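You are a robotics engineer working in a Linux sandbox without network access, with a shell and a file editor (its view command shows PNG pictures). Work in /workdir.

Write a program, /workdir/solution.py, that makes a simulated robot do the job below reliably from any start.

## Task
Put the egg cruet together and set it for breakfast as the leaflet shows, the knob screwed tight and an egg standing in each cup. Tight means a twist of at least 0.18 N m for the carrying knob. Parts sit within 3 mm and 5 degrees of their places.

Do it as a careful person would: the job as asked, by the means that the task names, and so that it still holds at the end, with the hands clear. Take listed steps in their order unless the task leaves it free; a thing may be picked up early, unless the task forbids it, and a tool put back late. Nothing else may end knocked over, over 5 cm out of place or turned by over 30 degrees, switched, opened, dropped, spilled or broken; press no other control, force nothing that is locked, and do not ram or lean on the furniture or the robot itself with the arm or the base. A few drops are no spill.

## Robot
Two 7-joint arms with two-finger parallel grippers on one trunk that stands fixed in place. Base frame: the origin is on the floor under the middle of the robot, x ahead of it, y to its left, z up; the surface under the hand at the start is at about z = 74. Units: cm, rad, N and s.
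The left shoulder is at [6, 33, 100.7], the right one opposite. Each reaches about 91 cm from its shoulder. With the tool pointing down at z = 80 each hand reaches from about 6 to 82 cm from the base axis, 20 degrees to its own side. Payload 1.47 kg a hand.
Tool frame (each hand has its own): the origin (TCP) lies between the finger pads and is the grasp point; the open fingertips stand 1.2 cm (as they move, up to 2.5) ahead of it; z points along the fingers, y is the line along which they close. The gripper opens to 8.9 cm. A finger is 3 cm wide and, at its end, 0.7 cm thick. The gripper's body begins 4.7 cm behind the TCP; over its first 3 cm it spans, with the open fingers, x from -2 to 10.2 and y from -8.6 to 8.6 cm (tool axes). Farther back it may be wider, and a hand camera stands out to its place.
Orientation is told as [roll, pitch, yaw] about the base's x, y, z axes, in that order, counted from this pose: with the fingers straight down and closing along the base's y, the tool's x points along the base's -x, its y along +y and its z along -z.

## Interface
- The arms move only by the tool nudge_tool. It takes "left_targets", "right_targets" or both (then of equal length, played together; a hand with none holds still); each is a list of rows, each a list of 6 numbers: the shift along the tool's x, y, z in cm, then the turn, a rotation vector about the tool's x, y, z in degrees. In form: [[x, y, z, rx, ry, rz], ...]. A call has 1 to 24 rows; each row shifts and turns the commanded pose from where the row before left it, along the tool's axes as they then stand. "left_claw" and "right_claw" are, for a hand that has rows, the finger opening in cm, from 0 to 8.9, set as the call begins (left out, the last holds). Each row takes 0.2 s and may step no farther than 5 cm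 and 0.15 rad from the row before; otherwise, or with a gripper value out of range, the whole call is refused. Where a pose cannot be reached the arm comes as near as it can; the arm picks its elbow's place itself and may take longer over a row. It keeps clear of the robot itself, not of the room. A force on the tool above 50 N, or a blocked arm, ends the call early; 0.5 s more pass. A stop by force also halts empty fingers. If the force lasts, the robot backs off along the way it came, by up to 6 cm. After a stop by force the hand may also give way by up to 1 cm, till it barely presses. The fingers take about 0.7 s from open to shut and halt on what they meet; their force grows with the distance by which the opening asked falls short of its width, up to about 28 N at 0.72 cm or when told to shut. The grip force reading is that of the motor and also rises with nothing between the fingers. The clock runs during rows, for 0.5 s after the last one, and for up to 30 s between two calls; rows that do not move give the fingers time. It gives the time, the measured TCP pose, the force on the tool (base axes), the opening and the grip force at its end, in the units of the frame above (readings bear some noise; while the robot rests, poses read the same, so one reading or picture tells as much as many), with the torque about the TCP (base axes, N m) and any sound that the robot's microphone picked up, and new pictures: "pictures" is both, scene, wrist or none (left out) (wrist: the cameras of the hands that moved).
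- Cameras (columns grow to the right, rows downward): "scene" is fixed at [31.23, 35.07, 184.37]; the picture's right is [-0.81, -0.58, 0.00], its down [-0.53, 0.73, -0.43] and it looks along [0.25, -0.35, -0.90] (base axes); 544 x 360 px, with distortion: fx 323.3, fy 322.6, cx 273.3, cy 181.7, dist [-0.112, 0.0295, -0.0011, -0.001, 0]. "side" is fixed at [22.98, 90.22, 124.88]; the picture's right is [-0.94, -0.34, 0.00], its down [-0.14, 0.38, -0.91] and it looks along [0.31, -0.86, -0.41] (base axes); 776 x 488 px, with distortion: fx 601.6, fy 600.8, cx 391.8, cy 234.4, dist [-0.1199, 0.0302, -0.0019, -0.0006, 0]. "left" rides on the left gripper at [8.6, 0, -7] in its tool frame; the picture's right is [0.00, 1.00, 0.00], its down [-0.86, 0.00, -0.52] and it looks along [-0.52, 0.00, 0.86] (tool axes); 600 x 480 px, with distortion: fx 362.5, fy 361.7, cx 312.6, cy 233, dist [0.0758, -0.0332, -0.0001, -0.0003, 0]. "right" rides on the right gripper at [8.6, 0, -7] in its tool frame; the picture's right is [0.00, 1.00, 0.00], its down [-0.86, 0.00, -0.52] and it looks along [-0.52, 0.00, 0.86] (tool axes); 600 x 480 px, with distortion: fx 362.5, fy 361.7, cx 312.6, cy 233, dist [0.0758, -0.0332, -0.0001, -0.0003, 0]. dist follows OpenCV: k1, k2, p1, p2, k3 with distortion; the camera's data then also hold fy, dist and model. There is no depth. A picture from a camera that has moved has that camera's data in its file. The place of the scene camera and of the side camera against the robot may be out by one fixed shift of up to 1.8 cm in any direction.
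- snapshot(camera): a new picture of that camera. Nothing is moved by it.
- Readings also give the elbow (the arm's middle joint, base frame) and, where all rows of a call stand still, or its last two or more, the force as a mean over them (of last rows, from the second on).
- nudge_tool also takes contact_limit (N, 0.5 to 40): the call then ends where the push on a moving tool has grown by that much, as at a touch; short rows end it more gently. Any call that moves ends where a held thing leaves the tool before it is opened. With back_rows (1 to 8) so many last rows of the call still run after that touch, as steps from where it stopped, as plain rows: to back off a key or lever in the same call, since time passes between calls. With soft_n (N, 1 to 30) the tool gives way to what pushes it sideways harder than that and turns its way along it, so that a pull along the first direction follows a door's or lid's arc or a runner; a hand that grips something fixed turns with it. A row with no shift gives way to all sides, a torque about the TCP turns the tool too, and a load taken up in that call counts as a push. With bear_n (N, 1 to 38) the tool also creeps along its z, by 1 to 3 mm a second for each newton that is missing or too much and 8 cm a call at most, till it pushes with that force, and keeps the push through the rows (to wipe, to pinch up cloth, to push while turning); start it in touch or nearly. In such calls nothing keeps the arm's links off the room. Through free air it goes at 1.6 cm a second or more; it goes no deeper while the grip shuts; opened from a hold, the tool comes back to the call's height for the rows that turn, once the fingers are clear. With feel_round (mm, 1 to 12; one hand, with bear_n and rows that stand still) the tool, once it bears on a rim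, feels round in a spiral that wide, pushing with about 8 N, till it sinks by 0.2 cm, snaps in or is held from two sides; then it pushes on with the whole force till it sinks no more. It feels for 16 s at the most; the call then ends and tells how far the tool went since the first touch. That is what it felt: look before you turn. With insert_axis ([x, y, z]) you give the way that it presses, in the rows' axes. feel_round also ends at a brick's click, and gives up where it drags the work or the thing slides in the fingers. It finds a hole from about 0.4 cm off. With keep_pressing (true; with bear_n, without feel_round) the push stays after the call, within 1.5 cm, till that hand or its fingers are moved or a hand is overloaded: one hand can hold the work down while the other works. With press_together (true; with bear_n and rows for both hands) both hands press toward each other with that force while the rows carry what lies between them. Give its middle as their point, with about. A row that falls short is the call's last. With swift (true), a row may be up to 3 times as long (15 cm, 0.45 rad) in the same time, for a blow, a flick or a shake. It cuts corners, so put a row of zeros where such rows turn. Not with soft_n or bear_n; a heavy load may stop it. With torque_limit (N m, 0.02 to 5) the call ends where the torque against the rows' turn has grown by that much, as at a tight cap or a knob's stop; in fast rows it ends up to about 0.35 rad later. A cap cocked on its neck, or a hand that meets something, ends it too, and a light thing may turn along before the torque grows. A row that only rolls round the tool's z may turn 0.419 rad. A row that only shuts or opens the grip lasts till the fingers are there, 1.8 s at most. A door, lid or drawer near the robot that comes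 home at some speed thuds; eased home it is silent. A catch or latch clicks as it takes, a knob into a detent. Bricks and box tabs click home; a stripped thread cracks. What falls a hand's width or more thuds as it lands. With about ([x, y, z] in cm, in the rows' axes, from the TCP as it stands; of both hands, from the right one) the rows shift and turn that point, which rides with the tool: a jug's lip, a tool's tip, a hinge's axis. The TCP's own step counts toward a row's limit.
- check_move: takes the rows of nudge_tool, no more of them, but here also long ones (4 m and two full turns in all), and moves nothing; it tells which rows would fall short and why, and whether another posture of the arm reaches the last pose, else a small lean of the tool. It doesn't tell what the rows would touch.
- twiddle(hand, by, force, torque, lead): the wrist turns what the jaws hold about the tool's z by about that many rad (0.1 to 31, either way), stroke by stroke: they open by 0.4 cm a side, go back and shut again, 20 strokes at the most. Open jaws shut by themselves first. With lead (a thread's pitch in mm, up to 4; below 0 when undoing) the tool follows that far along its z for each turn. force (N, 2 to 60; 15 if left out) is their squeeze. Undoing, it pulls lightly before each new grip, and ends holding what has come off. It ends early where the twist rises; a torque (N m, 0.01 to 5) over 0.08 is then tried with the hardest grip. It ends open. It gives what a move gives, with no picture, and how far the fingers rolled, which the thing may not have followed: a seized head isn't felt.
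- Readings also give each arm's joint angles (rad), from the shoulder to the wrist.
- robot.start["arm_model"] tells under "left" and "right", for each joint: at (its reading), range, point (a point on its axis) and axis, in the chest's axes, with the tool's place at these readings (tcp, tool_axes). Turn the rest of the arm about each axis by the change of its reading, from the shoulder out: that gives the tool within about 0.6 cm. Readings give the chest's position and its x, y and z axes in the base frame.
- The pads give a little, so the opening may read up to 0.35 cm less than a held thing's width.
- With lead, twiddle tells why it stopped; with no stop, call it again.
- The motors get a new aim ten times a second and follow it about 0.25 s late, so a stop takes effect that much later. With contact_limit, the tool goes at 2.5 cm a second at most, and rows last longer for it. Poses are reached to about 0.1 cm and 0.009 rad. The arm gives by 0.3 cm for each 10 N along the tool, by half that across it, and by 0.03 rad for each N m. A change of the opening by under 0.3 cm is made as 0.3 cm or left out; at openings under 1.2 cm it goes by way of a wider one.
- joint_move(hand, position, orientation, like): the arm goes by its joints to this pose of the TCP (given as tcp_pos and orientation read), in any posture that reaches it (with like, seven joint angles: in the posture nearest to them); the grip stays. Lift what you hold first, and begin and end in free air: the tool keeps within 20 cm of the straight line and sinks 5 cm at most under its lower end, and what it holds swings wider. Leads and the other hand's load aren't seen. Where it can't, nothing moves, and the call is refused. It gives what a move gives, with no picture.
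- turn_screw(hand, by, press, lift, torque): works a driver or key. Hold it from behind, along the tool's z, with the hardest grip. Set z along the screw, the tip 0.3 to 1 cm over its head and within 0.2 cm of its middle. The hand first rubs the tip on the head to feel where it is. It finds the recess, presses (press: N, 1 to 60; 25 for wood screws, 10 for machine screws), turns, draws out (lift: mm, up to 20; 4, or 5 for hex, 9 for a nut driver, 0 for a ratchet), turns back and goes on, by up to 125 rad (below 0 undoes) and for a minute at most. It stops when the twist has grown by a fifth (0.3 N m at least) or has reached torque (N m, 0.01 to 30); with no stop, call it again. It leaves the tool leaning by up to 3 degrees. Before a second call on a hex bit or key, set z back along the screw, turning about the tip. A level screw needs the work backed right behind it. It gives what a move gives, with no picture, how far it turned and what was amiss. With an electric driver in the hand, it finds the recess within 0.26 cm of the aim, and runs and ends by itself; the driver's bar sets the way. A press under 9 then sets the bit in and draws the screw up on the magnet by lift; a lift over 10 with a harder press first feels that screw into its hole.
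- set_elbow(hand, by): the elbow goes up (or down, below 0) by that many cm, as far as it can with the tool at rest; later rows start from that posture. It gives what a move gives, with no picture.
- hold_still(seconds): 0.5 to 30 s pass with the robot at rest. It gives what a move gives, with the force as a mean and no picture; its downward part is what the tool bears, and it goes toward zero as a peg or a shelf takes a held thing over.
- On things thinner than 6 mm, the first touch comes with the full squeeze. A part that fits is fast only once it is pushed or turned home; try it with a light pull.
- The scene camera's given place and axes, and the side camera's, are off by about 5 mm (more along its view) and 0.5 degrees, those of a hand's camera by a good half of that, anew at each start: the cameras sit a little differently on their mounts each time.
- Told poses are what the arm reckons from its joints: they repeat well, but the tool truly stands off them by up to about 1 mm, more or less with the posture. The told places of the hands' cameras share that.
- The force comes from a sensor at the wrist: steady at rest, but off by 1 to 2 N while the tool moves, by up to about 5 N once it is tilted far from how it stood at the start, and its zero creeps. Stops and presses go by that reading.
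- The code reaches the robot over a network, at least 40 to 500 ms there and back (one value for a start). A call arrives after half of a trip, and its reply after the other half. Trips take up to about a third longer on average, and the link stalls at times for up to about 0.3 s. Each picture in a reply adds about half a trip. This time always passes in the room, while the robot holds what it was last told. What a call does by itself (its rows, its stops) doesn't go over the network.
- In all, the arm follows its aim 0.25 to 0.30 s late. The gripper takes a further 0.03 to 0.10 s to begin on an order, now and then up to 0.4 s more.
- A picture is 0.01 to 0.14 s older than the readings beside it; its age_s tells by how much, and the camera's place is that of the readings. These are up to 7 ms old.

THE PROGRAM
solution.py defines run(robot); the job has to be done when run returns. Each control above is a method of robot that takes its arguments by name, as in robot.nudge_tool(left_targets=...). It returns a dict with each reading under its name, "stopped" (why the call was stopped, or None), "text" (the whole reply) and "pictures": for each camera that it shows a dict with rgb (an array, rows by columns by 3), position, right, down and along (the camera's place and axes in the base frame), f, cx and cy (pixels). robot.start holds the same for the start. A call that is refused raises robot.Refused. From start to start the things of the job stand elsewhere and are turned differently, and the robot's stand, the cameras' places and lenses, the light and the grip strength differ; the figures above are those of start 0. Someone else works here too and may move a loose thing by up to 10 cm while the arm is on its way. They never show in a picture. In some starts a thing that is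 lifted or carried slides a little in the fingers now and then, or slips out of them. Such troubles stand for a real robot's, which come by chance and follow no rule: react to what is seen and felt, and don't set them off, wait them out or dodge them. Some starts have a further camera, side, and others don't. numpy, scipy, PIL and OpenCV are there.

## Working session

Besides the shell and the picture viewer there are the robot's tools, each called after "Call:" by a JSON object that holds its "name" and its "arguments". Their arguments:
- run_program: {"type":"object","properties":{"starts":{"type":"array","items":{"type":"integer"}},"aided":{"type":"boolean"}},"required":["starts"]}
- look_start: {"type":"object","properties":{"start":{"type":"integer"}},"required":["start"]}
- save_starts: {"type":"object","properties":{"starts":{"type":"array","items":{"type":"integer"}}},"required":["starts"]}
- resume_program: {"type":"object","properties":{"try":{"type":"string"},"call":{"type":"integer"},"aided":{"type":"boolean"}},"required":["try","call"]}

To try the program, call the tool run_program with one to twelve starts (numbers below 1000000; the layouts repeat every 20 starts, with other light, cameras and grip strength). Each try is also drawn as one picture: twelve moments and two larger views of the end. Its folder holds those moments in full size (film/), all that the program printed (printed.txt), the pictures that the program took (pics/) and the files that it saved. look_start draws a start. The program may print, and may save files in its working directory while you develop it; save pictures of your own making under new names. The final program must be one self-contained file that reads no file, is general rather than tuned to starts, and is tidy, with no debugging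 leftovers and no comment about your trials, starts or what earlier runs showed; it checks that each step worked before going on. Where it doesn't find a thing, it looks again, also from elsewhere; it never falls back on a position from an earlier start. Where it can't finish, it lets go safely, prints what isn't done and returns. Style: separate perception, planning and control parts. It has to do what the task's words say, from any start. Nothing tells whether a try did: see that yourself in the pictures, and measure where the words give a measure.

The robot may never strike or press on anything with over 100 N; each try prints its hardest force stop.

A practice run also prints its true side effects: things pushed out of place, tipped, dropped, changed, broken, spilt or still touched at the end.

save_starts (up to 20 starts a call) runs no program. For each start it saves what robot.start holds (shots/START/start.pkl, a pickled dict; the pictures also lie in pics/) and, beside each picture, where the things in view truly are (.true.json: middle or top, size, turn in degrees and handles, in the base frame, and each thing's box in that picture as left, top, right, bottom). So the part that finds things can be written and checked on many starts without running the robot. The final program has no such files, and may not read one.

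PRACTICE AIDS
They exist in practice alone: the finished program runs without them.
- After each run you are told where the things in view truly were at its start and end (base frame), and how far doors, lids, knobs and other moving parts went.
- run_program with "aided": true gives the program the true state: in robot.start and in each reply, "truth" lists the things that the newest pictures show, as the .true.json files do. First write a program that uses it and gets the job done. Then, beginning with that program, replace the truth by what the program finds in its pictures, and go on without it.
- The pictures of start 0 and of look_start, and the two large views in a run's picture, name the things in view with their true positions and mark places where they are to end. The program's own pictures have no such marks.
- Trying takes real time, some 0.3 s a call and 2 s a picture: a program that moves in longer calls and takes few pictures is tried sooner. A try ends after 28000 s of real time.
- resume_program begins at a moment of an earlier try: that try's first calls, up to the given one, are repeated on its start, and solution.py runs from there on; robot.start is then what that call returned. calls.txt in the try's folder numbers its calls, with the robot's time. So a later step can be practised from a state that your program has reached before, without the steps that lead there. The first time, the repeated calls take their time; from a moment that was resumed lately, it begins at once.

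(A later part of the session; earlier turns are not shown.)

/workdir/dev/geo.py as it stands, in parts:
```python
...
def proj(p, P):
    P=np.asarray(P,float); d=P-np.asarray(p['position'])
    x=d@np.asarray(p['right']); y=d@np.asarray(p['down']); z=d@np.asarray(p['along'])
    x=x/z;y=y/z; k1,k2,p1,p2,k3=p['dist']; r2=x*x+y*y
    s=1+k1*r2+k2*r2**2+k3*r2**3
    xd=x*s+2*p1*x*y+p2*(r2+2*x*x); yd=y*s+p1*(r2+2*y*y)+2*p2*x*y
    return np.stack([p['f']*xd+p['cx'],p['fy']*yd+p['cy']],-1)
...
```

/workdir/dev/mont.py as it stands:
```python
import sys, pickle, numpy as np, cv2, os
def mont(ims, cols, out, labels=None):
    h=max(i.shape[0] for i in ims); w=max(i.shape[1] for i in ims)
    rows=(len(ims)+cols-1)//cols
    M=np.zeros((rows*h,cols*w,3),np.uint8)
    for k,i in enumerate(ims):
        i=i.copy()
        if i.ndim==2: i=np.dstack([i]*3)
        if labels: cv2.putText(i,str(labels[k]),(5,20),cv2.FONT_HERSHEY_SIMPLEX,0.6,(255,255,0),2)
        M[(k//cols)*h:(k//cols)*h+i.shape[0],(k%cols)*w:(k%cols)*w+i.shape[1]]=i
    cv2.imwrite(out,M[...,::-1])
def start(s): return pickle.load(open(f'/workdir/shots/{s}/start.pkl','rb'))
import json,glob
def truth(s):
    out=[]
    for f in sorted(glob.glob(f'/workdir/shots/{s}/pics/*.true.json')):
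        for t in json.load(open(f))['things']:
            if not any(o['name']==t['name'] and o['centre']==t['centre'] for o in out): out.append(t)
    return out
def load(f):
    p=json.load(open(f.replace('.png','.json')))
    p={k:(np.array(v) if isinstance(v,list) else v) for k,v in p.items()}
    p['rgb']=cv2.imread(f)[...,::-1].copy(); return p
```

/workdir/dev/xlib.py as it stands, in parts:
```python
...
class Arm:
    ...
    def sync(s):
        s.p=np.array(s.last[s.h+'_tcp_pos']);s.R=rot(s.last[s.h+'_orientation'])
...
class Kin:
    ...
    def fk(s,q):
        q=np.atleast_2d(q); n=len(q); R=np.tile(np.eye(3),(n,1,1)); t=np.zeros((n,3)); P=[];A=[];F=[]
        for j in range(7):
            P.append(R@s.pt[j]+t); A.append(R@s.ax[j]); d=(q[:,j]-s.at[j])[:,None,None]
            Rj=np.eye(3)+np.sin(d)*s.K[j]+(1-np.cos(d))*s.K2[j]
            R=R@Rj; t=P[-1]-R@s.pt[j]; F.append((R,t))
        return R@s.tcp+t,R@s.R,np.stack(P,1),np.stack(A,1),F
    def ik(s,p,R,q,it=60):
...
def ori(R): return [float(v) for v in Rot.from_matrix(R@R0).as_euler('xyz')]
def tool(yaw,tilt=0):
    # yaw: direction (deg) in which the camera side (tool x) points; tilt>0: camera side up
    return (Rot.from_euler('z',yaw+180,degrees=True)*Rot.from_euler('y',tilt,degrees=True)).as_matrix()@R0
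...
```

```bash
cd /workdir; grep -v -E "^(left_|right_|chest|clock)" runs/003_start2/printed.txt | head -42 | cut -c1-230; ls runs/003_start2/pics | grep png | tr '\n' ' '; cd dev; python3 -c "
from mont import *
fs=sorted(glob.glob('../runs/003_start2/pics/0*_left.png'))[1:]+sorted(glob.glob('../runs/003_start2/pics/0*_right.png'))[2:]
mont([load(f)['rgb'] for f in fs],3,'../tmp/a.png',[f[-13:] for f in fs])
"
```

```text
right hand out of reach, approached as far as the arm can: row 1
    [1.052, -0.386, -0.567, 2.08, -0.206, 1.395, -2.585] [5.01, -40.39, 129.5]
right jm [ 55 -25 103] ik [ 0.16  0.06 -0.    1.79  0.    1.29  0.16] 0.0 got [0.168, 0.058, -0.005, 1.794, 0.002, 1.286, 0.161] err [ 0.03 -0.01 -0.01] elbow [12.82, -31.9, 129.69] t 5.1 None
left jm [ 55  25 103] ik [ 0.16  0.06 -0.    1.79  0.    1.29  0.16] 0.0 got [0.201, 0.058, -0.04, 1.792, 0.002, 1.292, 0.166] err [-0.05 -0.01  0.  ] elbow [12.8, 31.8, 129.7] t 9.1 None
dict_keys(['stopped', 'text', 'taken', 'pictures']) taken
right go [ 55 -15 103] err [-0.02 -0.07 -0.04] [ 0.   -0.17  0.02] stop None t 10.8 w 8.89 F [0.1, 0.0, 0.1]
    [0.274, 0.145, 0.084, 1.688, -0.014, 1.307, 0.361] [14.91, -29.99, 128.9]
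right go [ 55 -25  93] err [-0.05  0.    0.03] [ 0.11 -0.11 -0.02] stop None t 12.2 w 8.89 F [-0.2, 0.4, 0.2]
    [0.161, 0.122, 0.002, 2.004, 0.0, 1.014, 0.161] [14.71, -31.6, 129.11]
right go [ 65 -25  93] err [ 0.   -0.01 -0.02] [ 0.    0.   -0.02] stop None t 13.5 w 8.89 F [0.4, 0.0, 0.2]
    [0.14, 0.452, -0.007, 1.545, 0.002, 1.145, 0.133] [23.38, -30.6, 124.79]
right go [ 45 -25  93] err [-0.04 -0.02 -0.03] [ 0.   -0.23  0.02] stop None t 15.3 w 8.89 F [0.2, -0.2, 0.0]
    [0.176, -0.197, 0.026, 2.365, 0.005, 0.97, 0.197] [5.39, -33.0, 130.51]
right go [ 55 -25 103] err [ 0.   -0.04  0.03] [ 0.    0.   -0.09] stop None t 16.8 w 8.89 F [0.2, -0.1, 0.0]
    [0.154, 0.058, 0.007, 1.791, -0.002, 1.292, 0.162] [12.89, -31.91, 129.61]
right go [ 55 -25 103] err [-0.02 -0.02  0.04] [ 0.   -0.11  0.02] stop None t 17.6 w 8.89 F [0.1, 0.1, 0.1]
    [0.155, 0.056, 0.007, 1.792, -0.002, 1.29, 0.162] [12.8, -31.9, 129.7]
    [0.155, 0.056, 0.007, 1.792, -0.002, 1.29, 0.162] [12.8, -31.9, 129.7]
    [0.155, 0.056, 0.007, 1.792, -0.002, 1.29, 0.162] [12.8, -31.9, 129.7]
    [0.155, 0.056, 0.007, 1.792, -0.002, 1.29, 0.162] [12.8, -31.9, 129.7]
right go [ 55. -25. 103.] err [-0.03  0.01  0.03] [ 0.04 -0.16  0.08] stop None t 33.7 w 8.89 F [-0.1, -0.1, 0.2]
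    [0.127, 0.056, 0.035, 1.794, -0.002, 1.29, -0.885] [12.8, -31.9, 129.7]
right go [ 55. -25. 103.] err [-0.04  0.    0.02] [ 0.09 -0.15  0.13] stop None t 35.9 w 8.89 F [0.1, 0.1, 0.2]
    [0.101, 0.056, 0.063, 1.794, -0.002, 1.29, -1.932] [12.81, -32.0, 129.7]
right go [ 55. -25. 103.] err [-0.04 -0.03  0.01] [-0.11 -0.11 -0.09] stop None t 39.5 w 8.89 F [-0.1, 0.1, 0.2]
    [0.143, 0.058, 0.019, 1.792, -0.003, 1.292, 0.164] [12.8, -31.92, 129.6]
right go [ 55. -25. 103.] err [0.04 0.02 0.01] [-0.1  -0.08 -0.08] stop None t 40.9 w 8.89 F [0.4, 0.3, -0.2]
    [0.129, -0.274, 0.054, 2.344, -0.152, 0.56, 0.293] [3.11, -33.09, 130.31]
right go [ 55. -25. 103.] err [-0.06  0.    0.  ] [-0.11  0.07  0.01] stop None t 42.3 w 8.89 F [0.7, 0.4, -0.1]
    [-0.731, -0.454, 0.766, 2.7, -0.534, -0.335, 0.768] [1.39, -24.0, 128.68]
right go [ 55. -25. 103.] err [ 0.04 -0.06  0.03] [-0.   -0.11 -0.02] stop None t 44.5 w 8.89 F [0.1, 0.3, 0.2]
    [0.298, 0.059, -0.143, 1.791, 0.009, 1.29, 0.154] [12.91, -31.69, 129.59]
right go [ 55. -25. 103.] err [-0.01 -0.01  0.02] [-0.   -0.11 -0.39] stop None t 47.5 w 8.89 F [0.1, 0.0, -0.1]
    [0.323, 0.059, -0.166, 1.791, 0.01, 1.29, 1.731] [12.79, -31.61, 129.59]
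right go [ 55. -25. 103.] err [-0.01 -0.07  0.  ] [-0.11  0.   -0.09] stop None t 50.5 w 8.89 F [0.1, 0.1, 0.1]
    [0.271, 0.059, -0.113, 1.791, 0.005, 1.292, 0.157] [12.9, -31.69, 129.61]
{'stopped': None, 'text': 'right hand would fall short: row 1, 2 (row 1: the arm is stretched; short by 12.9 cm and 0.0 rad; no clear posture reaches the last pose from here)', 'right hand would fall short': 'row 1, 2 (row 1: the 
every row is in reach
right jm [ 50 -12  95] ik [ 0.44  0.08  0.    2.   -0.    1.06  0.45] 0.0 got [0.421, 0.077, 0.028, 2.002, -0.005, 1.066, 0.45] err [-0.06  0.04  0.  ] elbow [12.71, -29.81, 129.5] t 51.8 None
left jm [ 50   8 103] ik [ 0.16 -0.03  0.    2.15  1.12  1.16  1.16] 0.0 got [0.19, -0.035, -0.03, 2.154, 1.124, 1.161, 1.162] err [-0.02 -0.01 -0.04] elbow [10.2, 32.41, 130.19] t 53.9 None
right go [ 50. -12.  95.] err [-0.03  0.01  0.01] [ 0.   -0.23  0.22] stop None t 57.3 w 8.89 F [0.0, -0.2, 0.2]
right go [ 50. -12.  95.] err [ 0.01 -0.01  0.01] [-0.11 -0.11 -0.21] stop None t 60.7 w 2.99 F [0.0, -0.1, 0.0]
000_left.png 000_right.png 000_scene.png 000_side.png 005_scene.png 006_side.png 007_left.png 008_right.png 036_left.png 037_side.png 038_scene.png 040_left.png 041_side.png 042_scene.png 044_left.png 045_right.png 048_left.png 051_left.png 052_right.png 
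```

View /workdir/tmp/a.png

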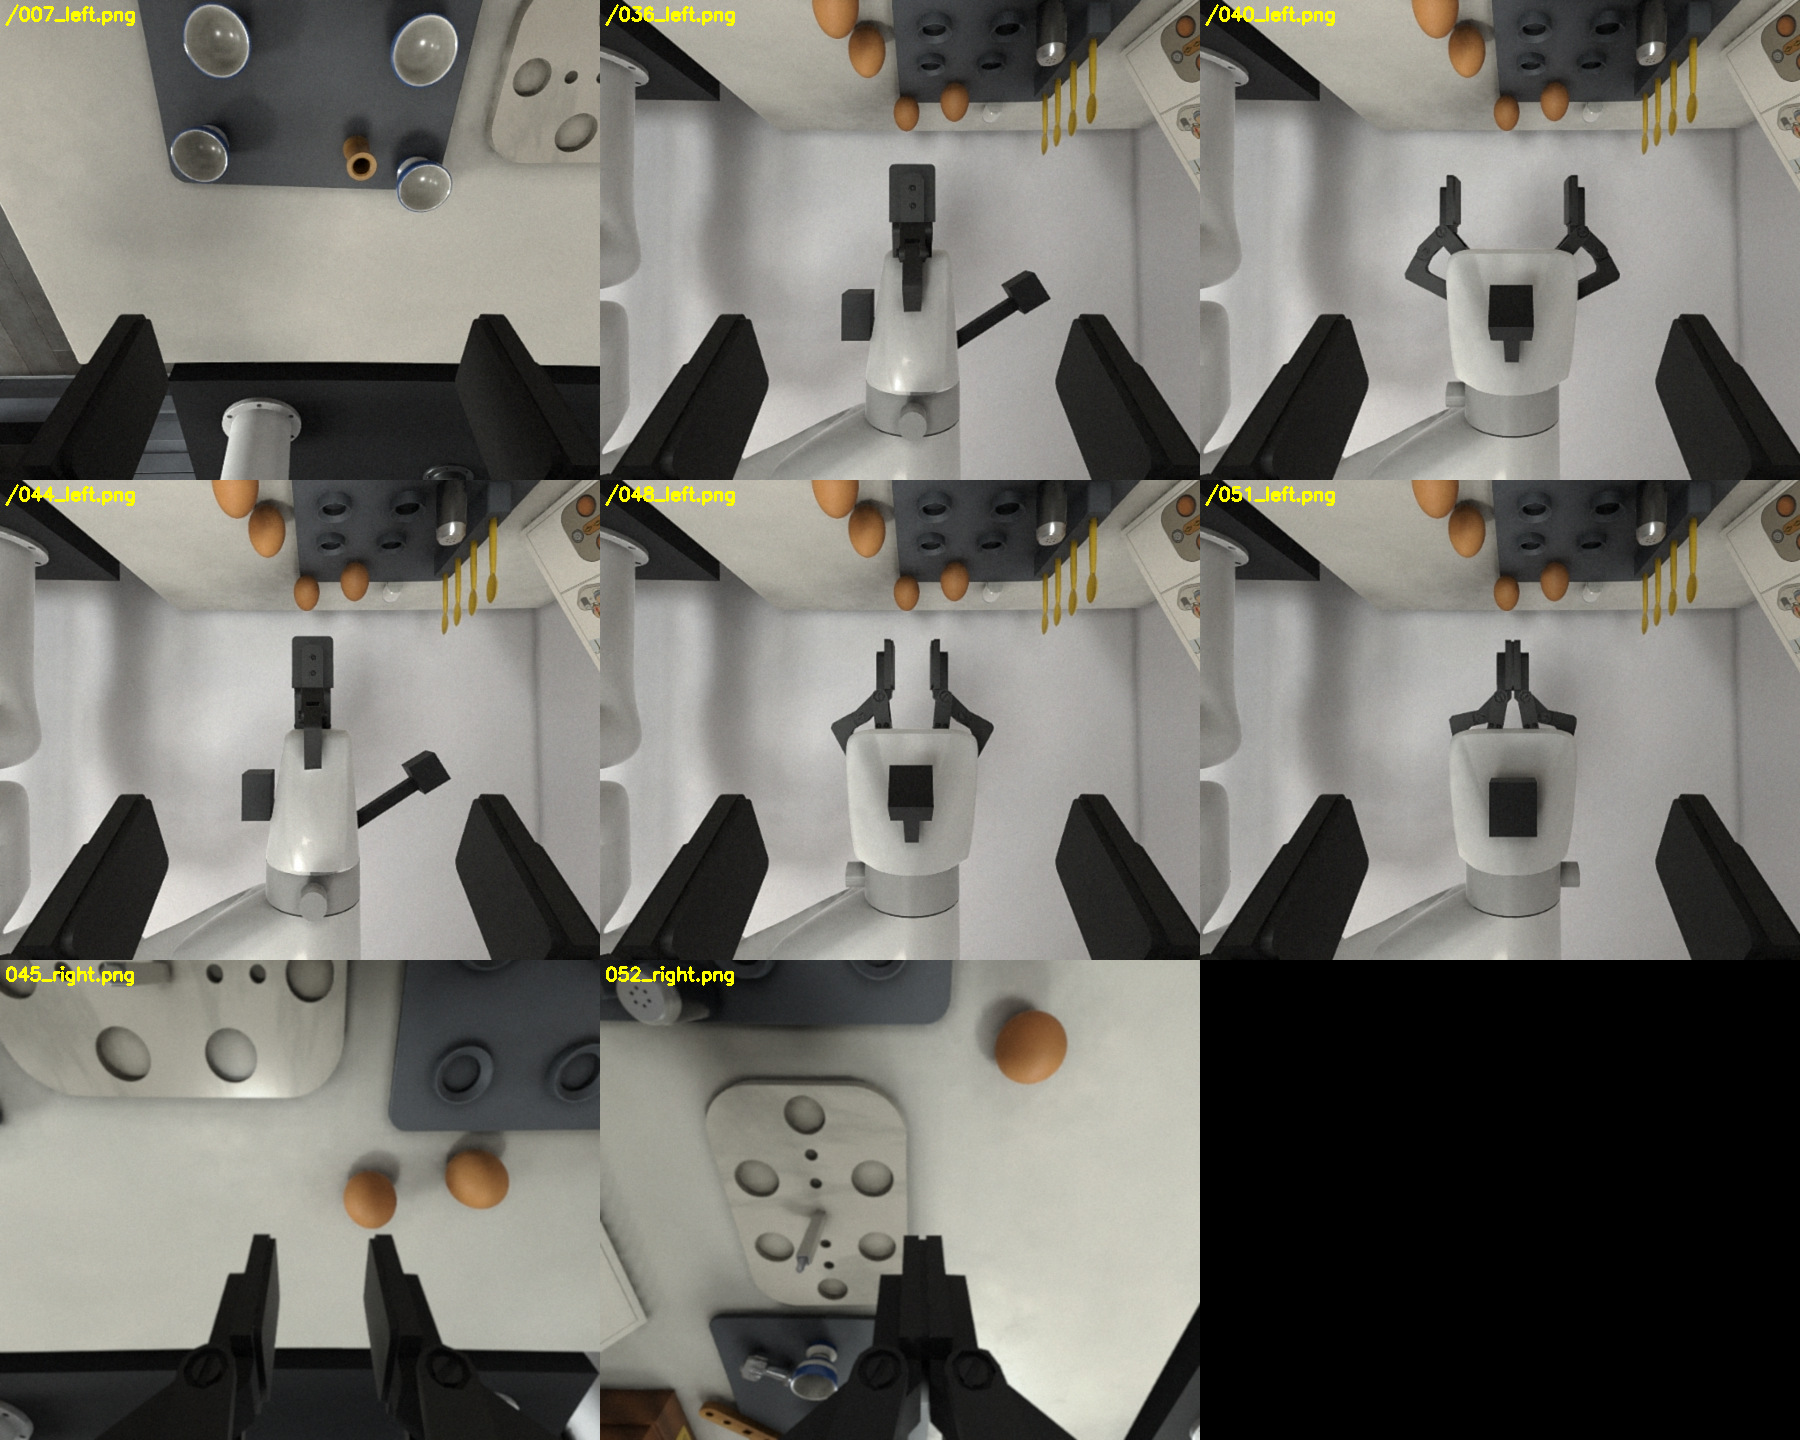

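```bash
cd /workdir/dev; cat >> geo.py <<'E'
def plane(p,o,u,v,ur,vr,res,step=1):
    us=np.arange(ur[0],ur[1],res); vs=np.arange(vr[1],vr[0],-res)
    V,U=np.meshgrid(vs,us,indexing='ij'); P=np.asarray(o)+U[...,None]*np.asarray(u)+V[...,None]*np.asarray(v)
    uv=proj(p,P).astype(np.float32)
    im=cv2.remap(p['rgb'],uv[...,0],uv[...,1],cv2.INTER_CUBIC)
    if step:
        for a in np.arange(np.ceil(ur[0]/step)*step,ur[1],step):
            c=int(round((a-ur[0])/res))
            if c<im.shape[1]: im[::5,c]=(255,0,0) if abs(a)<1e-6 else (0,255,255); cv2.putText(im,'%g'%a,(c+1,im.shape[0]-3),0,0.35,(255,0,0),1)
        for a in np.arange(np.ceil(vr[0]/step)*step,vr[1],step):
            r=int(round((vr[1]-a)/res))
            if r<im.shape[0]: im[r,::5]=(255,0,0) if abs(a)<1e-6 else (0,255,255); cv2.putText(im,'%g'%a,(1,r-1),0,0.35,(255,0,0),1)
    return im
E
python3 -c "
from mont import *; from geo import *; from xlib import *
D='../runs/003_start2/pics/'
o=[50,-12,95]; ims=[]
for f,yaw,ax in (('036',0,0),('040',90,1),('048',90,1)):
    R=tool(yaw,0); p=load(D+f+'_left.png'); p['rgb']=(255*(p['rgb']/255.)**0.6).astype(np.uint8)
    ims.append(plane(p,o,R[:,ax],R[:,2],(-9,12) if ax==0 else (-10,10),(-19,4),0.035))
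mont(ims,3,'../tmp/a.png')
"
```

```text
(no output)
```

View /workdir/tmp/a.png

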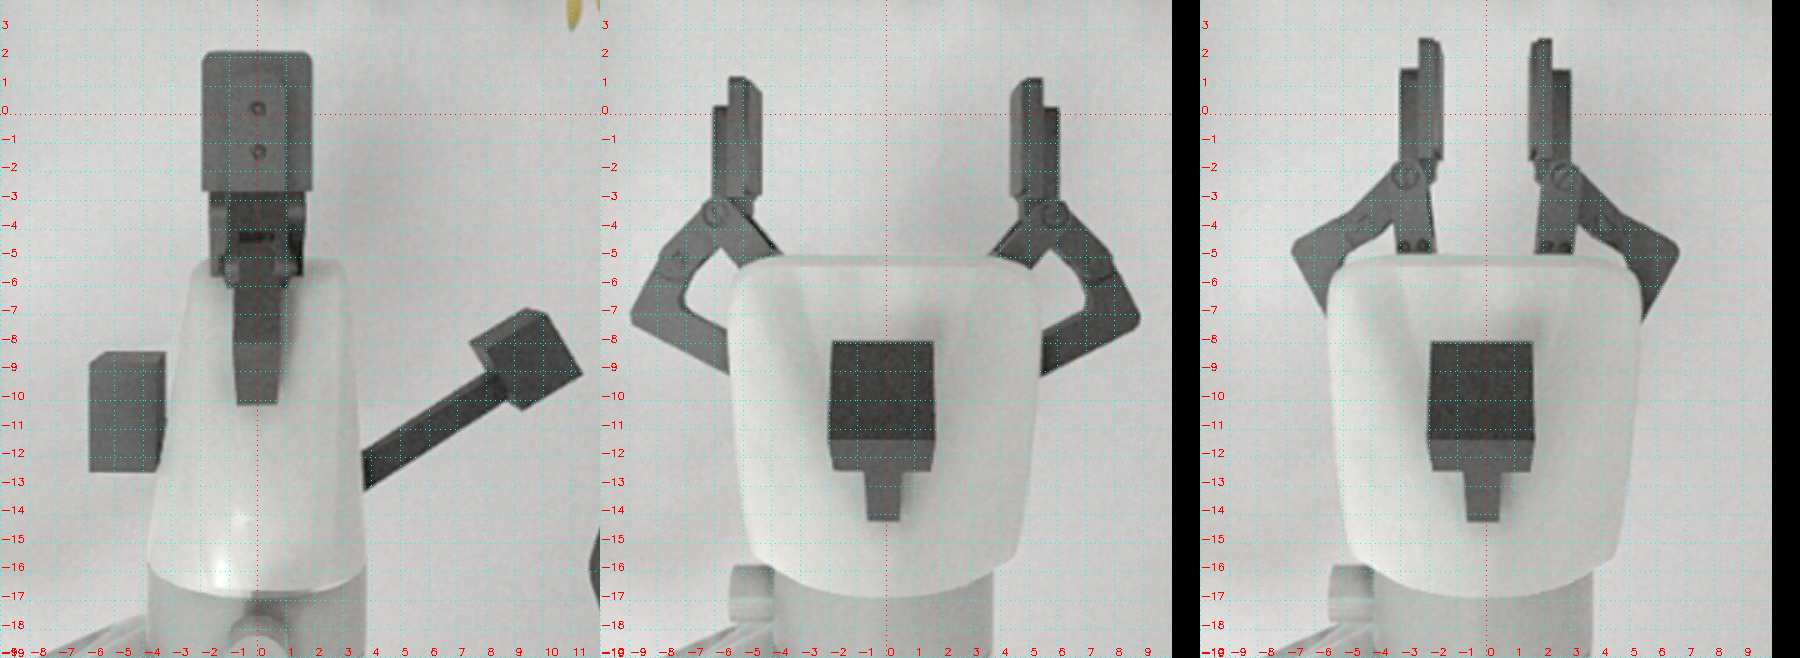

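```bash
cd /workdir; cat >> dev/xlib.py <<'E'
def campose(target,dist,yaw,tilt):
    R=tool(yaw,tilt); along=R@np.array([-0.5185,0,0.8551]); cam=np.array(target,float)-along*dist
    return cam-R@np.array([8.6,0,-7]),R
def seed(a,p,yaw):
    sh=np.array([6,33 if a.h=='left' else -33]); az=np.arctan2(p[1]-sh[1],p[0]-sh[0]); s=-1 if a.h=='left' else 1
    return [s*az,0.3,0,1.6,0,1.0,s*((az-np.radians(yaw)+np.pi)%(2*np.pi)-np.pi)]
def view(a,target,dist,yaw,tilt,log,tag):
    p,R=campose(target,dist,yaw,tilt)
    if not hasattr(a,'k'): a.k=Kin(a.r.start,a.h)
    q,e=a.k.ik(p,R,seed(a,p,yaw))
    if e>0.002 or q[3]<0.35: print('skip',tag,q.round(2),e,file=LOG); return False
    try: a.last=a.r.joint_move(hand=a.h,position=[float(v) for v in p],orientation=ori(R),like=[float(v) for v in q])
    except a.r.Refused as x: print('REFUSED',tag,x); return False
    a.sync(); r=a.r.snapshot(camera=a.h); pic=r['pictures'][a.h]; pic['tag']=tag; pic['hand']=a.h; pic['read']={k:v for k,v in a.last.items() if k!='pictures'}; log.append(pic)
    if a.last['stopped'] or 'leant' in a.last['text']: print(tag,a.last['text'])
    print(tag,p.round(1),q.round(2),a.last[a.h+'_joint angles'],a.last[a.h+'_elbow'],a.last['clock'],file=LOG)
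    return True
LOG=open('log.txt','w') if 'runs' in os.getcwd() else None
E
cat > dev/e3.py <<'E'
def run(robot):
    L=Arm(robot,'left');R=Arm(robot,'right'); log=[]
    sp=max((t['centre'] for t in robot.start['truth'] if t['name']=='egg spoon'),key=lambda c:c[1])
    b=np.array([sp[0]-8.7,sp[1]+17.5,75.6])
    for a,s in ((R,-1),(L,1)):
        view(a,[b[0]-14,b[1]+s*38,74],36,0,31,log,'park')
    for a,s in ((L,1),(R,-1)):
        az=np.degrees(np.arctan2(b[1]-s*33,b[0]-6))
        view(a,[b[0]-16,b[1]+s*20,74],36,0,31,log,'s1')
        view(a,[b[0]+8,b[1]+s*38,74],34,0,31,log,'s2')
        view(a,[b[0]+8,b[1]+s*18,74],34,0,31,log,'s3')
        view(a,b,34,0,38,log,'c0')
        view(a,b,27,az,31,log,'c1')
        view(a,b,28,az,58,log,'c2')
        view(a,b,28,az+s*60,35,log,'c3')
        view(a,b,28,az-s*50,35,log,'c4')
        view(a,b,30,az+s*150,-5,log,'c5')
        view(a,[b[0]-14,b[1]+s*38,74],36,0,31,log,'park2')
    pickle.dump(log,open('log.pkl','wb')); LOG.close()
E
cat dev/xlib.py dev/e3.py > solution.py
```

```text
(no output)
```

Call:
{"name": "run_program", "arguments": {"starts": [0,2,10,11], "aided": true}}

```text
start 0: the program ran to its end; ended at 67 s after 44 calls; force stops 0; side effects: none; picture: runs/004_start0/film.png
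truly, at the start (base frame, cm): wooden column middle [42.5, 23.5, 76.4], turned 20.0 degrees; spoon bar middle [76.3, 34.1, 75.4], turned -91.0 degrees; egg cup middle [60.5, 43.8, 77.1], turned 67.0 degrees; boiled egg middle [51.4, -15.0, 76.8], turned 69.0 degrees; egg cup middle [66.2, 29.8, 77.1], turned 142.0 degrees; boiled egg middle [48.1, -34.1, 76.8], turned 81.0 degrees; egg cup middle [67.4, 39.3, 77.1], turned -91.0 degrees; boiled egg middle [65.9, -16.0, 77.9], turned -90.0 degrees; egg cup middle [56.7, 19.5, 77.1], turned 77.0 degrees; boiled egg middle [74.2, -44.5, 76.2], turned 63.0 degrees; egg spoon middle [74.4, -14.5, 80.7], turned -90.0 degrees; egg spoon middle [74.4, -19.0, 80.7], turned -90.0 degrees; egg spoon middle [74.4, -23.5, 80.7], turned -90.0 degrees; egg spoon middle [74.4, -28.0, 80.7], turned -90.0 degrees; salt pot middle [68.1, -34.3, 77.7], turned -20.0 degrees; pepper pot middle [62.3, -23.5, 77.7], turned 13.0 degrees
truly, at the end (base frame, cm): wooden column middle [42.5, 23.5, 76.4], turned 20.0 degrees; spoon bar middle [76.3, 34.1, 75.4], turned -91.0 degrees; egg cup middle [60.5, 43.8, 77.1], turned 67.0 degrees; boiled egg middle [51.4, -15.0, 76.8], turned 69.0 degrees; egg cup middle [66.2, 29.8, 77.1], turned 142.0 degrees; boiled egg middle [48.1, -34.1, 76.8], turned 81.0 degrees; egg cup middle [67.4, 39.3, 77.1], turned -91.0 degrees; boiled egg middle [65.9, -16.0, 77.9], turned -90.0 degrees; egg cup middle [56.7, 19.5, 77.1], turned 77.0 degrees; boiled egg middle [74.2, -44.5, 76.2], turned 63.0 degrees; egg spoon middle [74.4, -14.5, 80.7], turned -90.0 degrees; egg spoon middle [74.4, -19.0, 80.7], turned -90.0 degrees; egg spoon middle [74.4, -23.5, 80.7], turned -90.0 degrees; egg spoon middle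 [74.4, -28.0, 80.7], turned -90.0 degrees; salt pot middle [68.1, -34.3, 77.7], turned -20.0 degrees; pepper pot middle [62.3, -23.5, 77.7], turned 13.0 degrees

start 2: the program ran to its end; ended at 69 s after 44 calls; force stops 0; side effects: none; picture: runs/004_start2/film.png
truly, at the start (base frame, cm): wooden column middle [52.2, 20.8, 77.3], turned 111.0 degrees; spoon bar middle [72.4, 32.3, 75.4], turned 131.0 degrees; egg cup middle [52.8, 34.5, 77.1], turned -92.0 degrees; boiled egg middle [42.8, -16.3, 76.8], turned 109.0 degrees; egg cup middle [49.9, 14.9, 77.1], turned 74.0 degrees; boiled egg middle [44.7, -24.4, 76.8], turned 135.0 degrees; egg cup middle [61.3, 31.9, 77.1], turned -92.0 degrees; boiled egg middle [49.0, -41.8, 77.7], turned -99.0 degrees; egg cup middle [60.8, 16.8, 77.1], turned 1.0 degrees; boiled egg middle [56.4, -37.1, 77.7], turned 114.0 degrees; egg spoon middle [68.9, -20.5, 80.7], turned -90.0 degrees; egg spoon middle [68.9, -25.0, 80.7], turned -90.0 degrees; egg spoon middle [68.9, -29.5, 80.7], turned -90.0 degrees; egg spoon middle [68.9, -34.0, 80.7], turned -90.0 degrees; salt pot middle [64.3, -47.4, 75.4], turned -179.0 degrees; pepper pot middle [64.1, -19.3, 77.7], turned -24.0 degrees
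truly, at the end (base frame, cm): wooden column middle [52.2, 20.8, 77.3], turned 111.0 degrees; spoon bar middle [72.4, 32.3, 75.4], turned 131.0 degrees; egg cup middle [52.8, 34.5, 77.1], turned -92.0 degrees; boiled egg middle [42.8, -16.3, 76.8], turned 109.0 degrees; egg cup middle [49.9, 14.9, 77.1], turned 74.0 degrees; boiled egg middle [44.7, -24.4, 76.8], turned 135.0 degrees; egg cup middle [61.3, 31.9, 77.1], turned -92.0 degrees; boiled egg middle [49.0, -41.8, 77.7], turned -99.0 degrees; egg cup middle [60.8, 16.8, 77.1], turned 1.0 degrees; boiled egg middle [56.4, -37.1, 77.7], turned 114.0 degrees; egg spoon middle [68.9, -20.5, 80.7], turned -90.0 degrees; egg spoon middle [68.9, -25.0, 80.7], turned -90.0 degrees; egg spoon middle [68.9, -29.5, 80.7], turned -90.0 degrees; egg spoon middle [68.9, -34.0, 80.7], turned -90.0 degrees; salt pot middle [64.3, -47.4, 75.4], turned -179.0 degrees; pepper pot middle [64.1, -19.3, 77.7], turned -24.0 degrees

start 10: the program ran to its end; ended at 75 s after 44 calls; force stops 0; side effects: none; picture: runs/004_start10/film.png
truly, at the start (base frame, cm): wooden column middle [40.7, 31.4, 76.4], turned -19.0 degrees; spoon bar middle [72.4, 48.6, 75.2], turned -88.0 degrees; egg cup middle [53.1, 57.5, 76.0], turned 172.0 degrees; boiled egg middle [41.4, -22.5, 76.2], turned 60.0 degrees; egg cup middle [54.1, 39.2, 77.1], turned -167.0 degrees; boiled egg middle [44.5, 1.9, 76.8], turned 179.0 degrees; egg cup middle [61.2, 45.2, 77.1], turned -168.0 degrees; boiled egg middle [60.3, -5.9, 77.7], turned 35.0 degrees; egg cup middle [62.0, 33.5, 77.1], turned 91.0 degrees; boiled egg middle [60.7, -18.1, 77.7], turned 178.0 degrees; egg spoon middle [65.2, -5.2, 80.7], turned -85.0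 degrees; egg spoon middle [65.6, -9.6, 80.7], turned -85.0 degrees; egg spoon middle [66.0, -14.1, 80.7], turned -85.0 degrees; egg spoon middle [66.4, -18.6, 80.7], turned -85.0 degrees; salt pot middle [63.7, -24.3, 77.7], turned -37.0 degrees; pepper pot middle [64.3, -33.2, 75.4], turned -177.0 degrees
truly, at the end (base frame, cm): wooden column middle [40.7, 31.4, 76.4], turned -19.0 degrees; spoon bar middle [72.4, 48.6, 75.2], turned -88.0 degrees; egg cup middle [53.1, 57.5, 76.0], turned 172.0 degrees; boiled egg middle [41.4, -22.5, 76.2], turned 60.0 degrees; egg cup middle [54.1, 39.2, 77.1], turned -167.0 degrees; boiled egg middle [44.5, 1.9, 76.8], turned 179.0 degrees; egg cup middle [61.2, 45.2, 77.1], turned -168.0 degrees; boiled egg middle [60.3, -5.9, 77.7], turned 35.0 degrees; egg cup middle [62.0, 33.5, 77.1], turned 91.0 degrees; boiled egg middle [60.7, -18.1, 77.7], turned 178.0 degrees; egg spoon middle [65.2, -5.2, 80.7], turned -85.0 degrees; egg spoon middle [65.6, -9.6, 80.7], turned -85.0 degrees; egg spoon middle [66.0, -14.1, 80.7], turned -85.0 degrees; egg spoon middle [66.4, -18.6, 80.7], turned -85.0 degrees; salt pot middle [63.7, -24.3, 77.7], turned -37.0 degrees; pepper pot middle [64.3, -33.2, 75.4], turned -177.0 degrees
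: 8.88
left_grip_force: 0.2
left_joint angles: [0.405, 0.075, -0.016, 2.972, 0.0, -0.918, -0.003]
left_elbow: [12.88, 30.19, 129.48]
right_tcp_pos: [37.76, -16.61, 106.3]
right_orientation: [0.077, -0.073, -0.653]
right_force: [0.1, 0.0, 0.0]
right_ft_torque: [0.0, 0.01, 0.0]
right_gripper_width: 8.88
right_grip_force: 0.1
right_joint angles: [0.546, -0.501, -0.037, 2.26, -0.058, 1.281, -1.965]
right_elbow: [-2.0, -38.1, 128.9]
the right forearm leant on something, up to 7 N
chest position: [-0.01, 0.02, 100.69]
chest axes: [[1.0, 0.0, 0.0], [0.0, 1.0, 0.0], [0.0, 0.0, 1.0]]
stops so far: 1
s1 clock: 42.9
left_tcp_pos: [38.92, 50.29, 99.54]
left_orientation: [0.0, 0.541, -3.138]
left_force: [-0.5, 0.2, -0.1]
left_ft_torque: [0.0, -0.06, -0.02]
left_gripper_width: 8.88
left_grip_force: 0.1
left_joint angles: [-0.579, -0.681, -0.026, 2.719, 0.445, 0.693, -0.885]
left_elbow: [-6.1, 25.21, 126.8]
right_tcp_pos: [38.62, -15.24, 104.1]
right_orientation: [0.208, -0.089, -1.398]
right_force: [0.0, -0.1, 0.1]
right_ft_torque: [0.0, 0.01, 0.0]
right_gripper_width: 8.88
right_grip_force: 0.1
right_joint angles: [0.522, -0.499, 0.058, 2.346, -0.148, 1.14, -1.127]
right_elbow: [-2.31, -37.38, 128.89]
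the right forearm leant on something, up to 52 N
chest position: [-0.01, 0.02, 100.69]
chest axes: [[1.0, 0.0, 0.0001], [0.0, 1.0, 0.0], [-0.0001, 0.0, 1.0]]
hardest press of base, trunk or arm so far: 48 N
stops so far: 2
stopped (right hand): the arm was blocked (forearm on something outside); the commanded pose is now the measured one
park2 clock: 74.7
left_tcp_pos: [38.91, 50.28, 99.54]
left_orientation: [0.002, 0.541, -3.137]
left_force: [-0.5, -0.1, -0.2]
left_ft_torque: [0.04, -0.06, 0.01]
left_gripper_width: 8.88
left_grip_force: 0.0
left_joint angles: [-0.579, -0.682, -0.026, 2.719, 0.443, 0.695, -0.883]
left_elbow: [-6.1, 25.21, 126.8]
right_tcp_pos: [41.89, -22.11, 101.31]
right_orientation: [-0.18, 0.419, 2.784]
right_force: [0.1, -0.1, -0.1]
right_ft_torque: [0.01, 0.0, 0.0]
right_gripper_width: 8.88
right_grip_force: 0.1
right_joint angles: [0.302, -0.681, 0.042, 2.656, -0.14, 0.733, 0.745]
right_elbow: [-7.8, -37.1, 126.8]
the right forearm leant on something, up to 53 N
chest position: [-0.01, 0.02, 100.69]
chest axes: [[1.0, 0.0, 0.0], [0.0, 1.0, -0.0001], [0.0, 0.0001, 1.0]]
hardest press of base, trunk or arm so far: 53 N
stops so far: 3
stopped (right hand): the arm was blocked (forearm on something outside); the commanded pose is now the measured one

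start 11: the program ran to its end; ended at 71 s after 44 calls; force stops 0; side effects: none; picture: runs/004_start11/film.png
truly, at the start (base frame, cm): wooden column middle [32.0, 32.5, 76.4], turned -71.0 degrees; spoon bar middle [71.6, 50.5, 75.3], turned 69.0 degrees; egg cup middle [57.0, 40.6, 77.1], turned 64.0 degrees; boiled egg middle [44.4, -24.2, 76.3], turned -73.0 degrees; egg cup middle [52.6, 32.6, 77.1], turned -174.0 degrees; boiled egg middle [44.8, -13.7, 76.8], turned 39.0 degrees; egg cup middle [62.2, 54.1, 76.1], turned 11.0 degrees; boiled egg middle [61.5, -7.7, 77.7], turned 11.0 degrees; egg cup middle [64.8, 35.1, 77.1], turned 151.0 degrees; boiled egg middle [65.7, -29.3, 77.7], turned 2.0 degrees; egg spoon middle [68.9, -10.5, 80.7], turned -90.0 degrees; egg spoon middle [68.9, -15.0, 80.7], turned -90.0 degrees; egg spoon middle [68.9, -19.5, 80.7], turned -90.0 degrees; egg spoon middle [68.9, -24.0, 80.7], turned -90.0 degrees; salt pot middle [76.1, -13.1, 76.7], turned -111.0 degrees; pepper pot middle [75.9, -8.3, 76.6], turned -175.0 degrees
truly, at the end (base frame, cm): wooden column middle [32.0, 32.5, 76.4], turned -71.0 degrees; spoon bar middle [71.6, 50.5, 75.3], turned 69.0 degrees; egg cup middle [57.0, 40.6, 77.1], turned 64.0 degrees; boiled egg middle [44.4, -24.2, 76.3], turned -73.0 degrees; egg cup middle [52.6, 32.6, 77.1], turned -174.0 degrees; boiled egg middle [44.8, -13.7, 76.8], turned 39.0 degrees; egg cup middle [62.2, 54.1, 76.1], turned 11.0 degrees; boiled egg middle [61.5, -7.7, 77.7], turned 11.0 degrees; egg cup middle [64.8, 35.1, 77.1], turned 151.0 degrees; boiled egg middle [65.7, -29.3, 77.7], turned 2.0 degrees; egg spoon middle [68.9, -10.5, 80.7], turned -90.0 degrees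; egg spoon middle [68.9, -15.0, 80.7], turned -90.0 degrees; egg spoon middle [68.9, -19.5, 80.7], turned -90.0 degrees; egg spoon middle [68.9, -24.0, 80.7], turned -90.0 degrees; salt pot middle [76.1, -13.1, 76.7], turned -111.0 degrees; pepper pot middle [75.9, -8.3, 76.6], turned -175.0 degrees
```

```bash
cd /workdir/dev; cat > t1.py <<'E'
from mont import *; from geo import *; from xlib import *
# spheres: (link index, position at zero posture relative to the shoulder, radius)
S=[(0,(0,0,0),5),(1,(0,0,0),5),(1,(0,5,0),5),(1,(0,4,8),5),(1,(0,0,16),5),(2,(0,0,20),4.7),(2,(5.25,0,29.3),4.7),(3,(5.25,-5,29.3),4.7),(3,(2,-5,36),4.7),(3,(-2.5,0,44),4.7),
(4,(-2.5,0,50),4.5),(4,(-2.5,3,57),4.5),(4,(-2.5,5,63.55),4.5),(5,(-2.5,0,63.55),4.5),(5,(-10.1,0,63.55),4.2),(5,(-10.1,0,70),4)]
import sys
ims=[]
for s,c in ((2,'scene'),(10,'scene'),(2,'side'),(13,'scene')):
  d=start(s); p=d['pictures'][c]; K=2.0 if c=='scene' else 1.4; im=cv2.resize(p['rgb'],None,fx=K,fy=K,interpolation=cv2.INTER_CUBIC); im=(255*(im/255.)**2).astype(np.uint8)
  for h in ('left','right'):
    k=Kin(d,h); F0=k.fk(np.zeros(7))[4]; F=k.fk(np.array(d[h+'_joint angles']))[4]
    for l,o,r in S:
        P=np.array(o)+k.pt[0]; R,t=F0[l]; P=R[0].T@(P-t[0]); R,t=F[l]; P=R[0]@P+t[0]
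        uv=proj(p,P)*K; z=(P-p['position'])@p['along']
        cv2.circle(im,tuple(int(v) for v in uv),int(r*p['f']/z*K),[(255,0,0),(0,160,0),(0,0,255)][l%3],1,cv2.LINE_AA)
  ims.append(im)
mont(ims,2,'../tmp/a.png')
k=Kin(start(0),'right'); p,R,P,A,F=k.fk(np.zeros(7)); print(p,R.round(2),P.round(2),A.round(2))
E
python3 t1.py
```

```text
[[ -4.09366754 -32.99586771 188.89998879]] [[[-1.  0. -0.]
  [-0. -1. -0.]
  [-0. -0.  1.]]] [[[  6.01 -32.99 100.68]
  [  6.01 -32.99 100.68]
  [  6.02 -32.98 129.98]
  [ 11.27 -32.99 129.98]
  [  3.51 -32.99 164.23]
  [  3.51 -32.99 164.23]
  [ -4.09 -33.   173.92]]] [[[ 0.  0.  1.]
  [-0.  1.  0.]
  [-0. -0.  1.]
  [-0.  1.  0.]
  [-0. -0.  1.]
  [-0.  1.  0.]
  [-0. -0.  1.]]]
```

View /workdir/tmp/a.png

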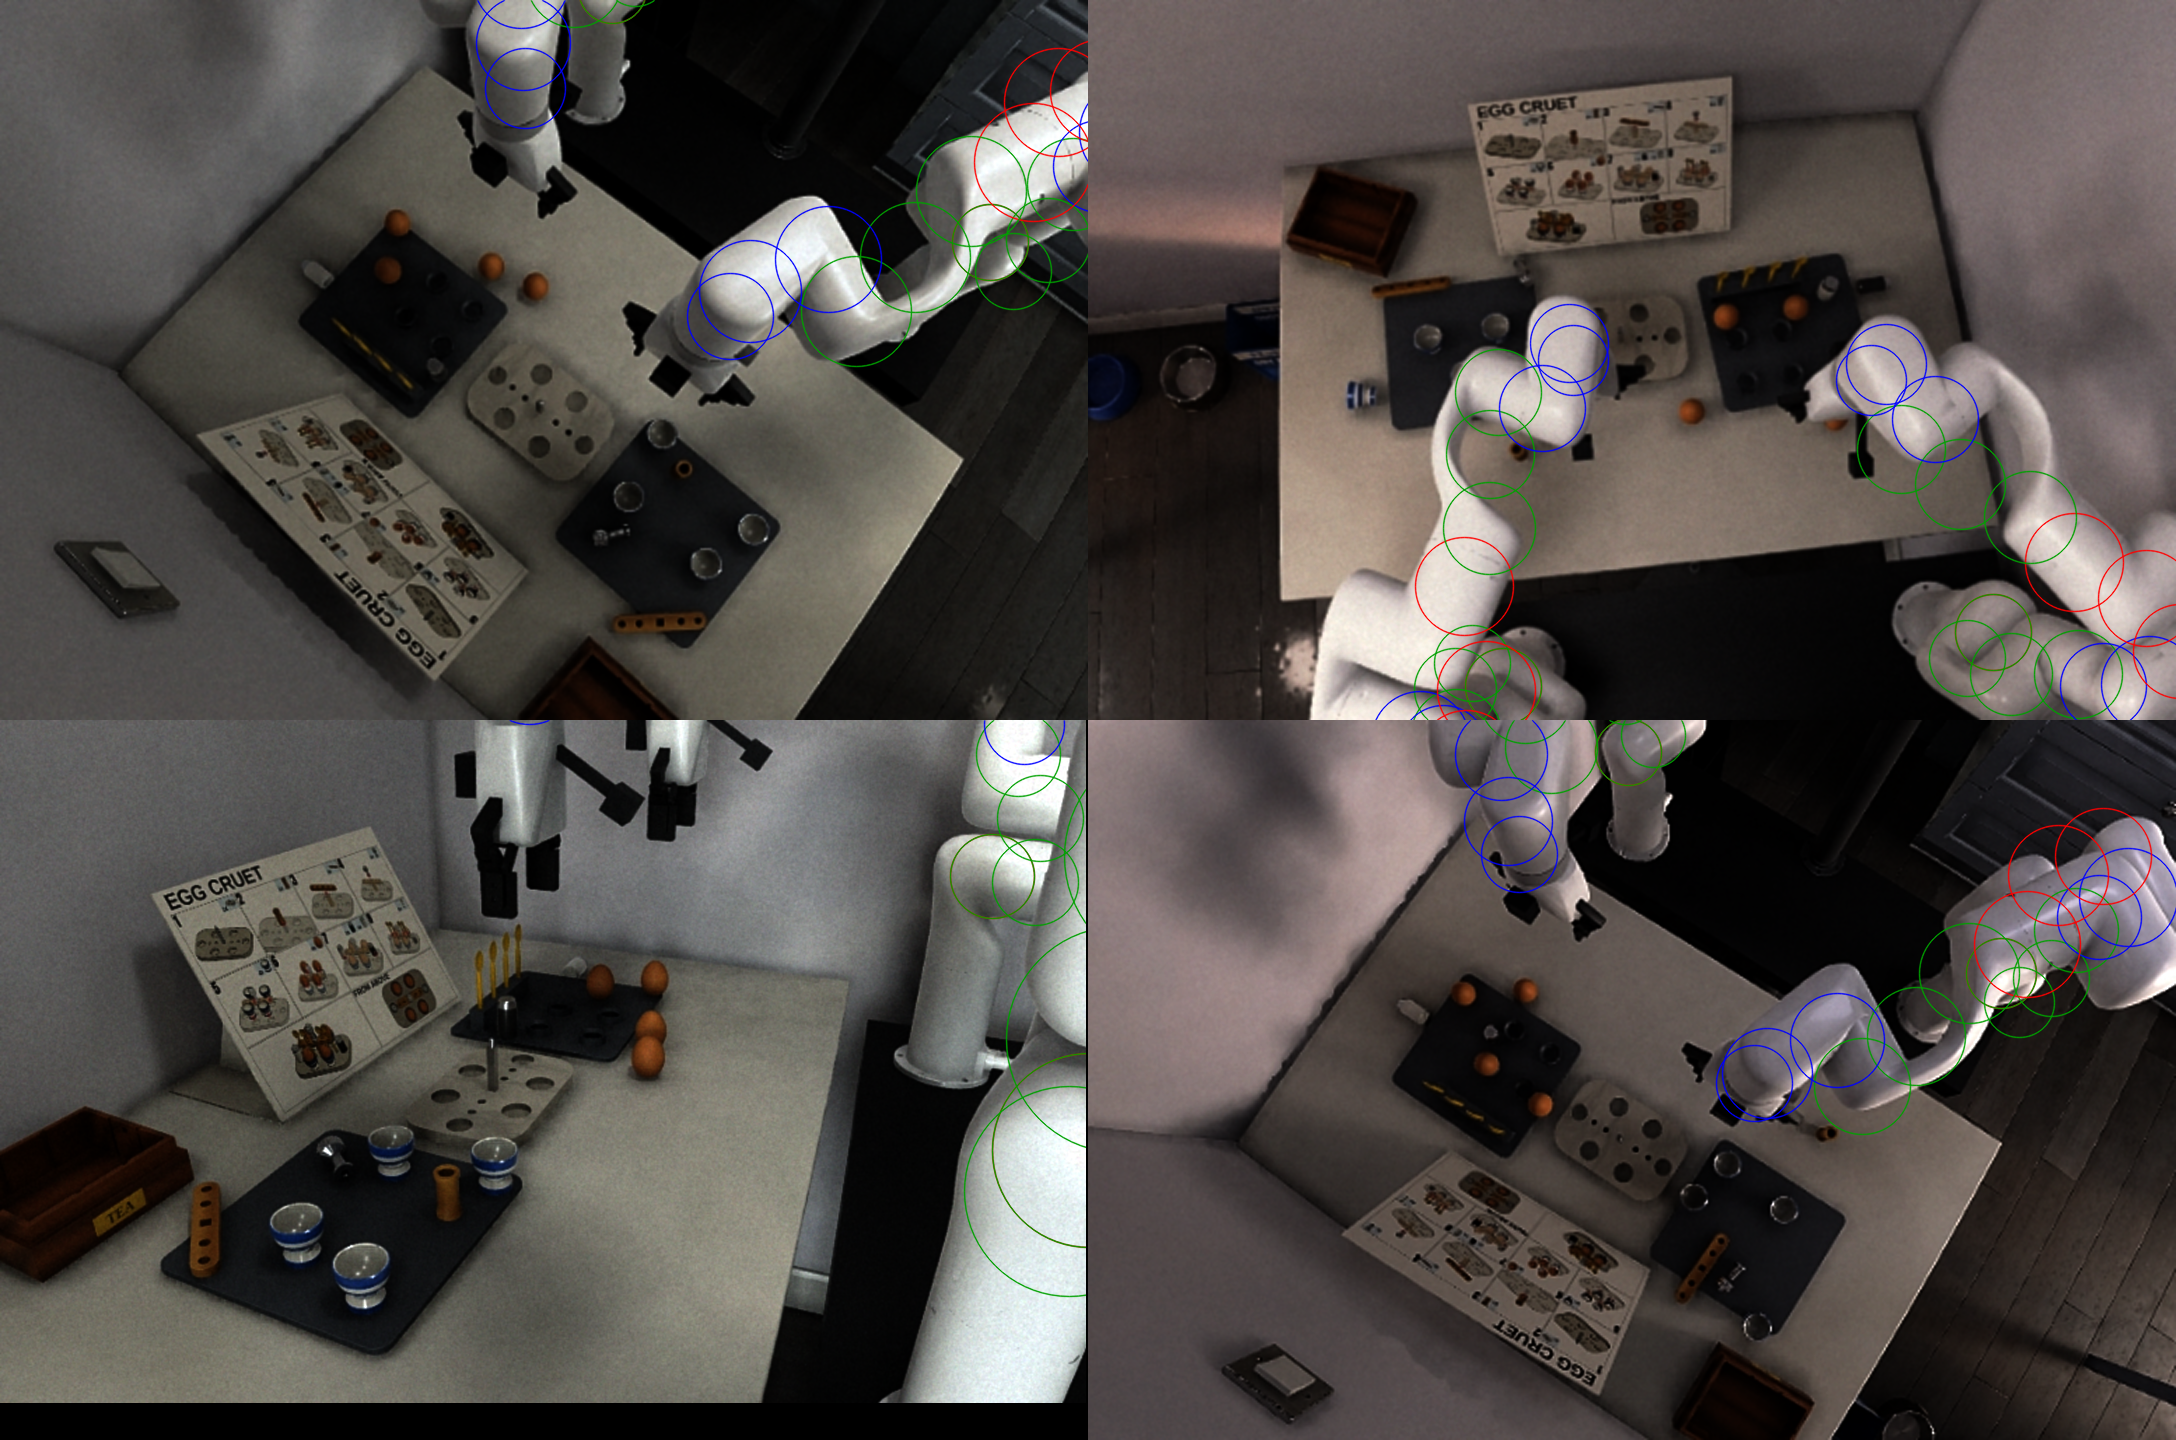

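```bash
cd /workdir/dev; cat >> mont.py <<'E'
def log(run): return pickle.load(open(f'/workdir/runs/{run}/log.pkl','rb'))
E
python3 -c "
from mont import *; from geo import *
L=log('004_start2')
print([(p['hand'][0],p['tag']) for p in L])
V=[p for p in L if p['hand']=='left']
mont([cv2.resize(p['rgb'],None,fx=.75,fy=.75,interpolation=cv2.INTER_AREA) for p in V[1:9]],4,'../tmp/a.png',[p['tag'] for p in V[1:9]])
mont([plane(p,[60,-4,75.6],[0,-1,0],[1,0,0],(-13,13),(-9,9),0.03) for p in V if p['tag'] in ('c1','c2')],2,'../tmp/b.png')
"
```

```text
[('r', 'park'), ('l', 'park'), ('l', 's1'), ('l', 's2'), ('l', 's3'), ('l', 'c0'), ('l', 'c1'), ('l', 'c2'), ('l', 'c3'), ('l', 'c4'), ('l', 'c5'), ('l', 'park2'), ('r', 's1'), ('r', 's2'), ('r', 's3'), ('r', 'c0'), ('r', 'c1'), ('r', 'c2'), ('r', 'c3'), ('r', 'c4'), ('r', 'c5'), ('r', 'park2')]
```

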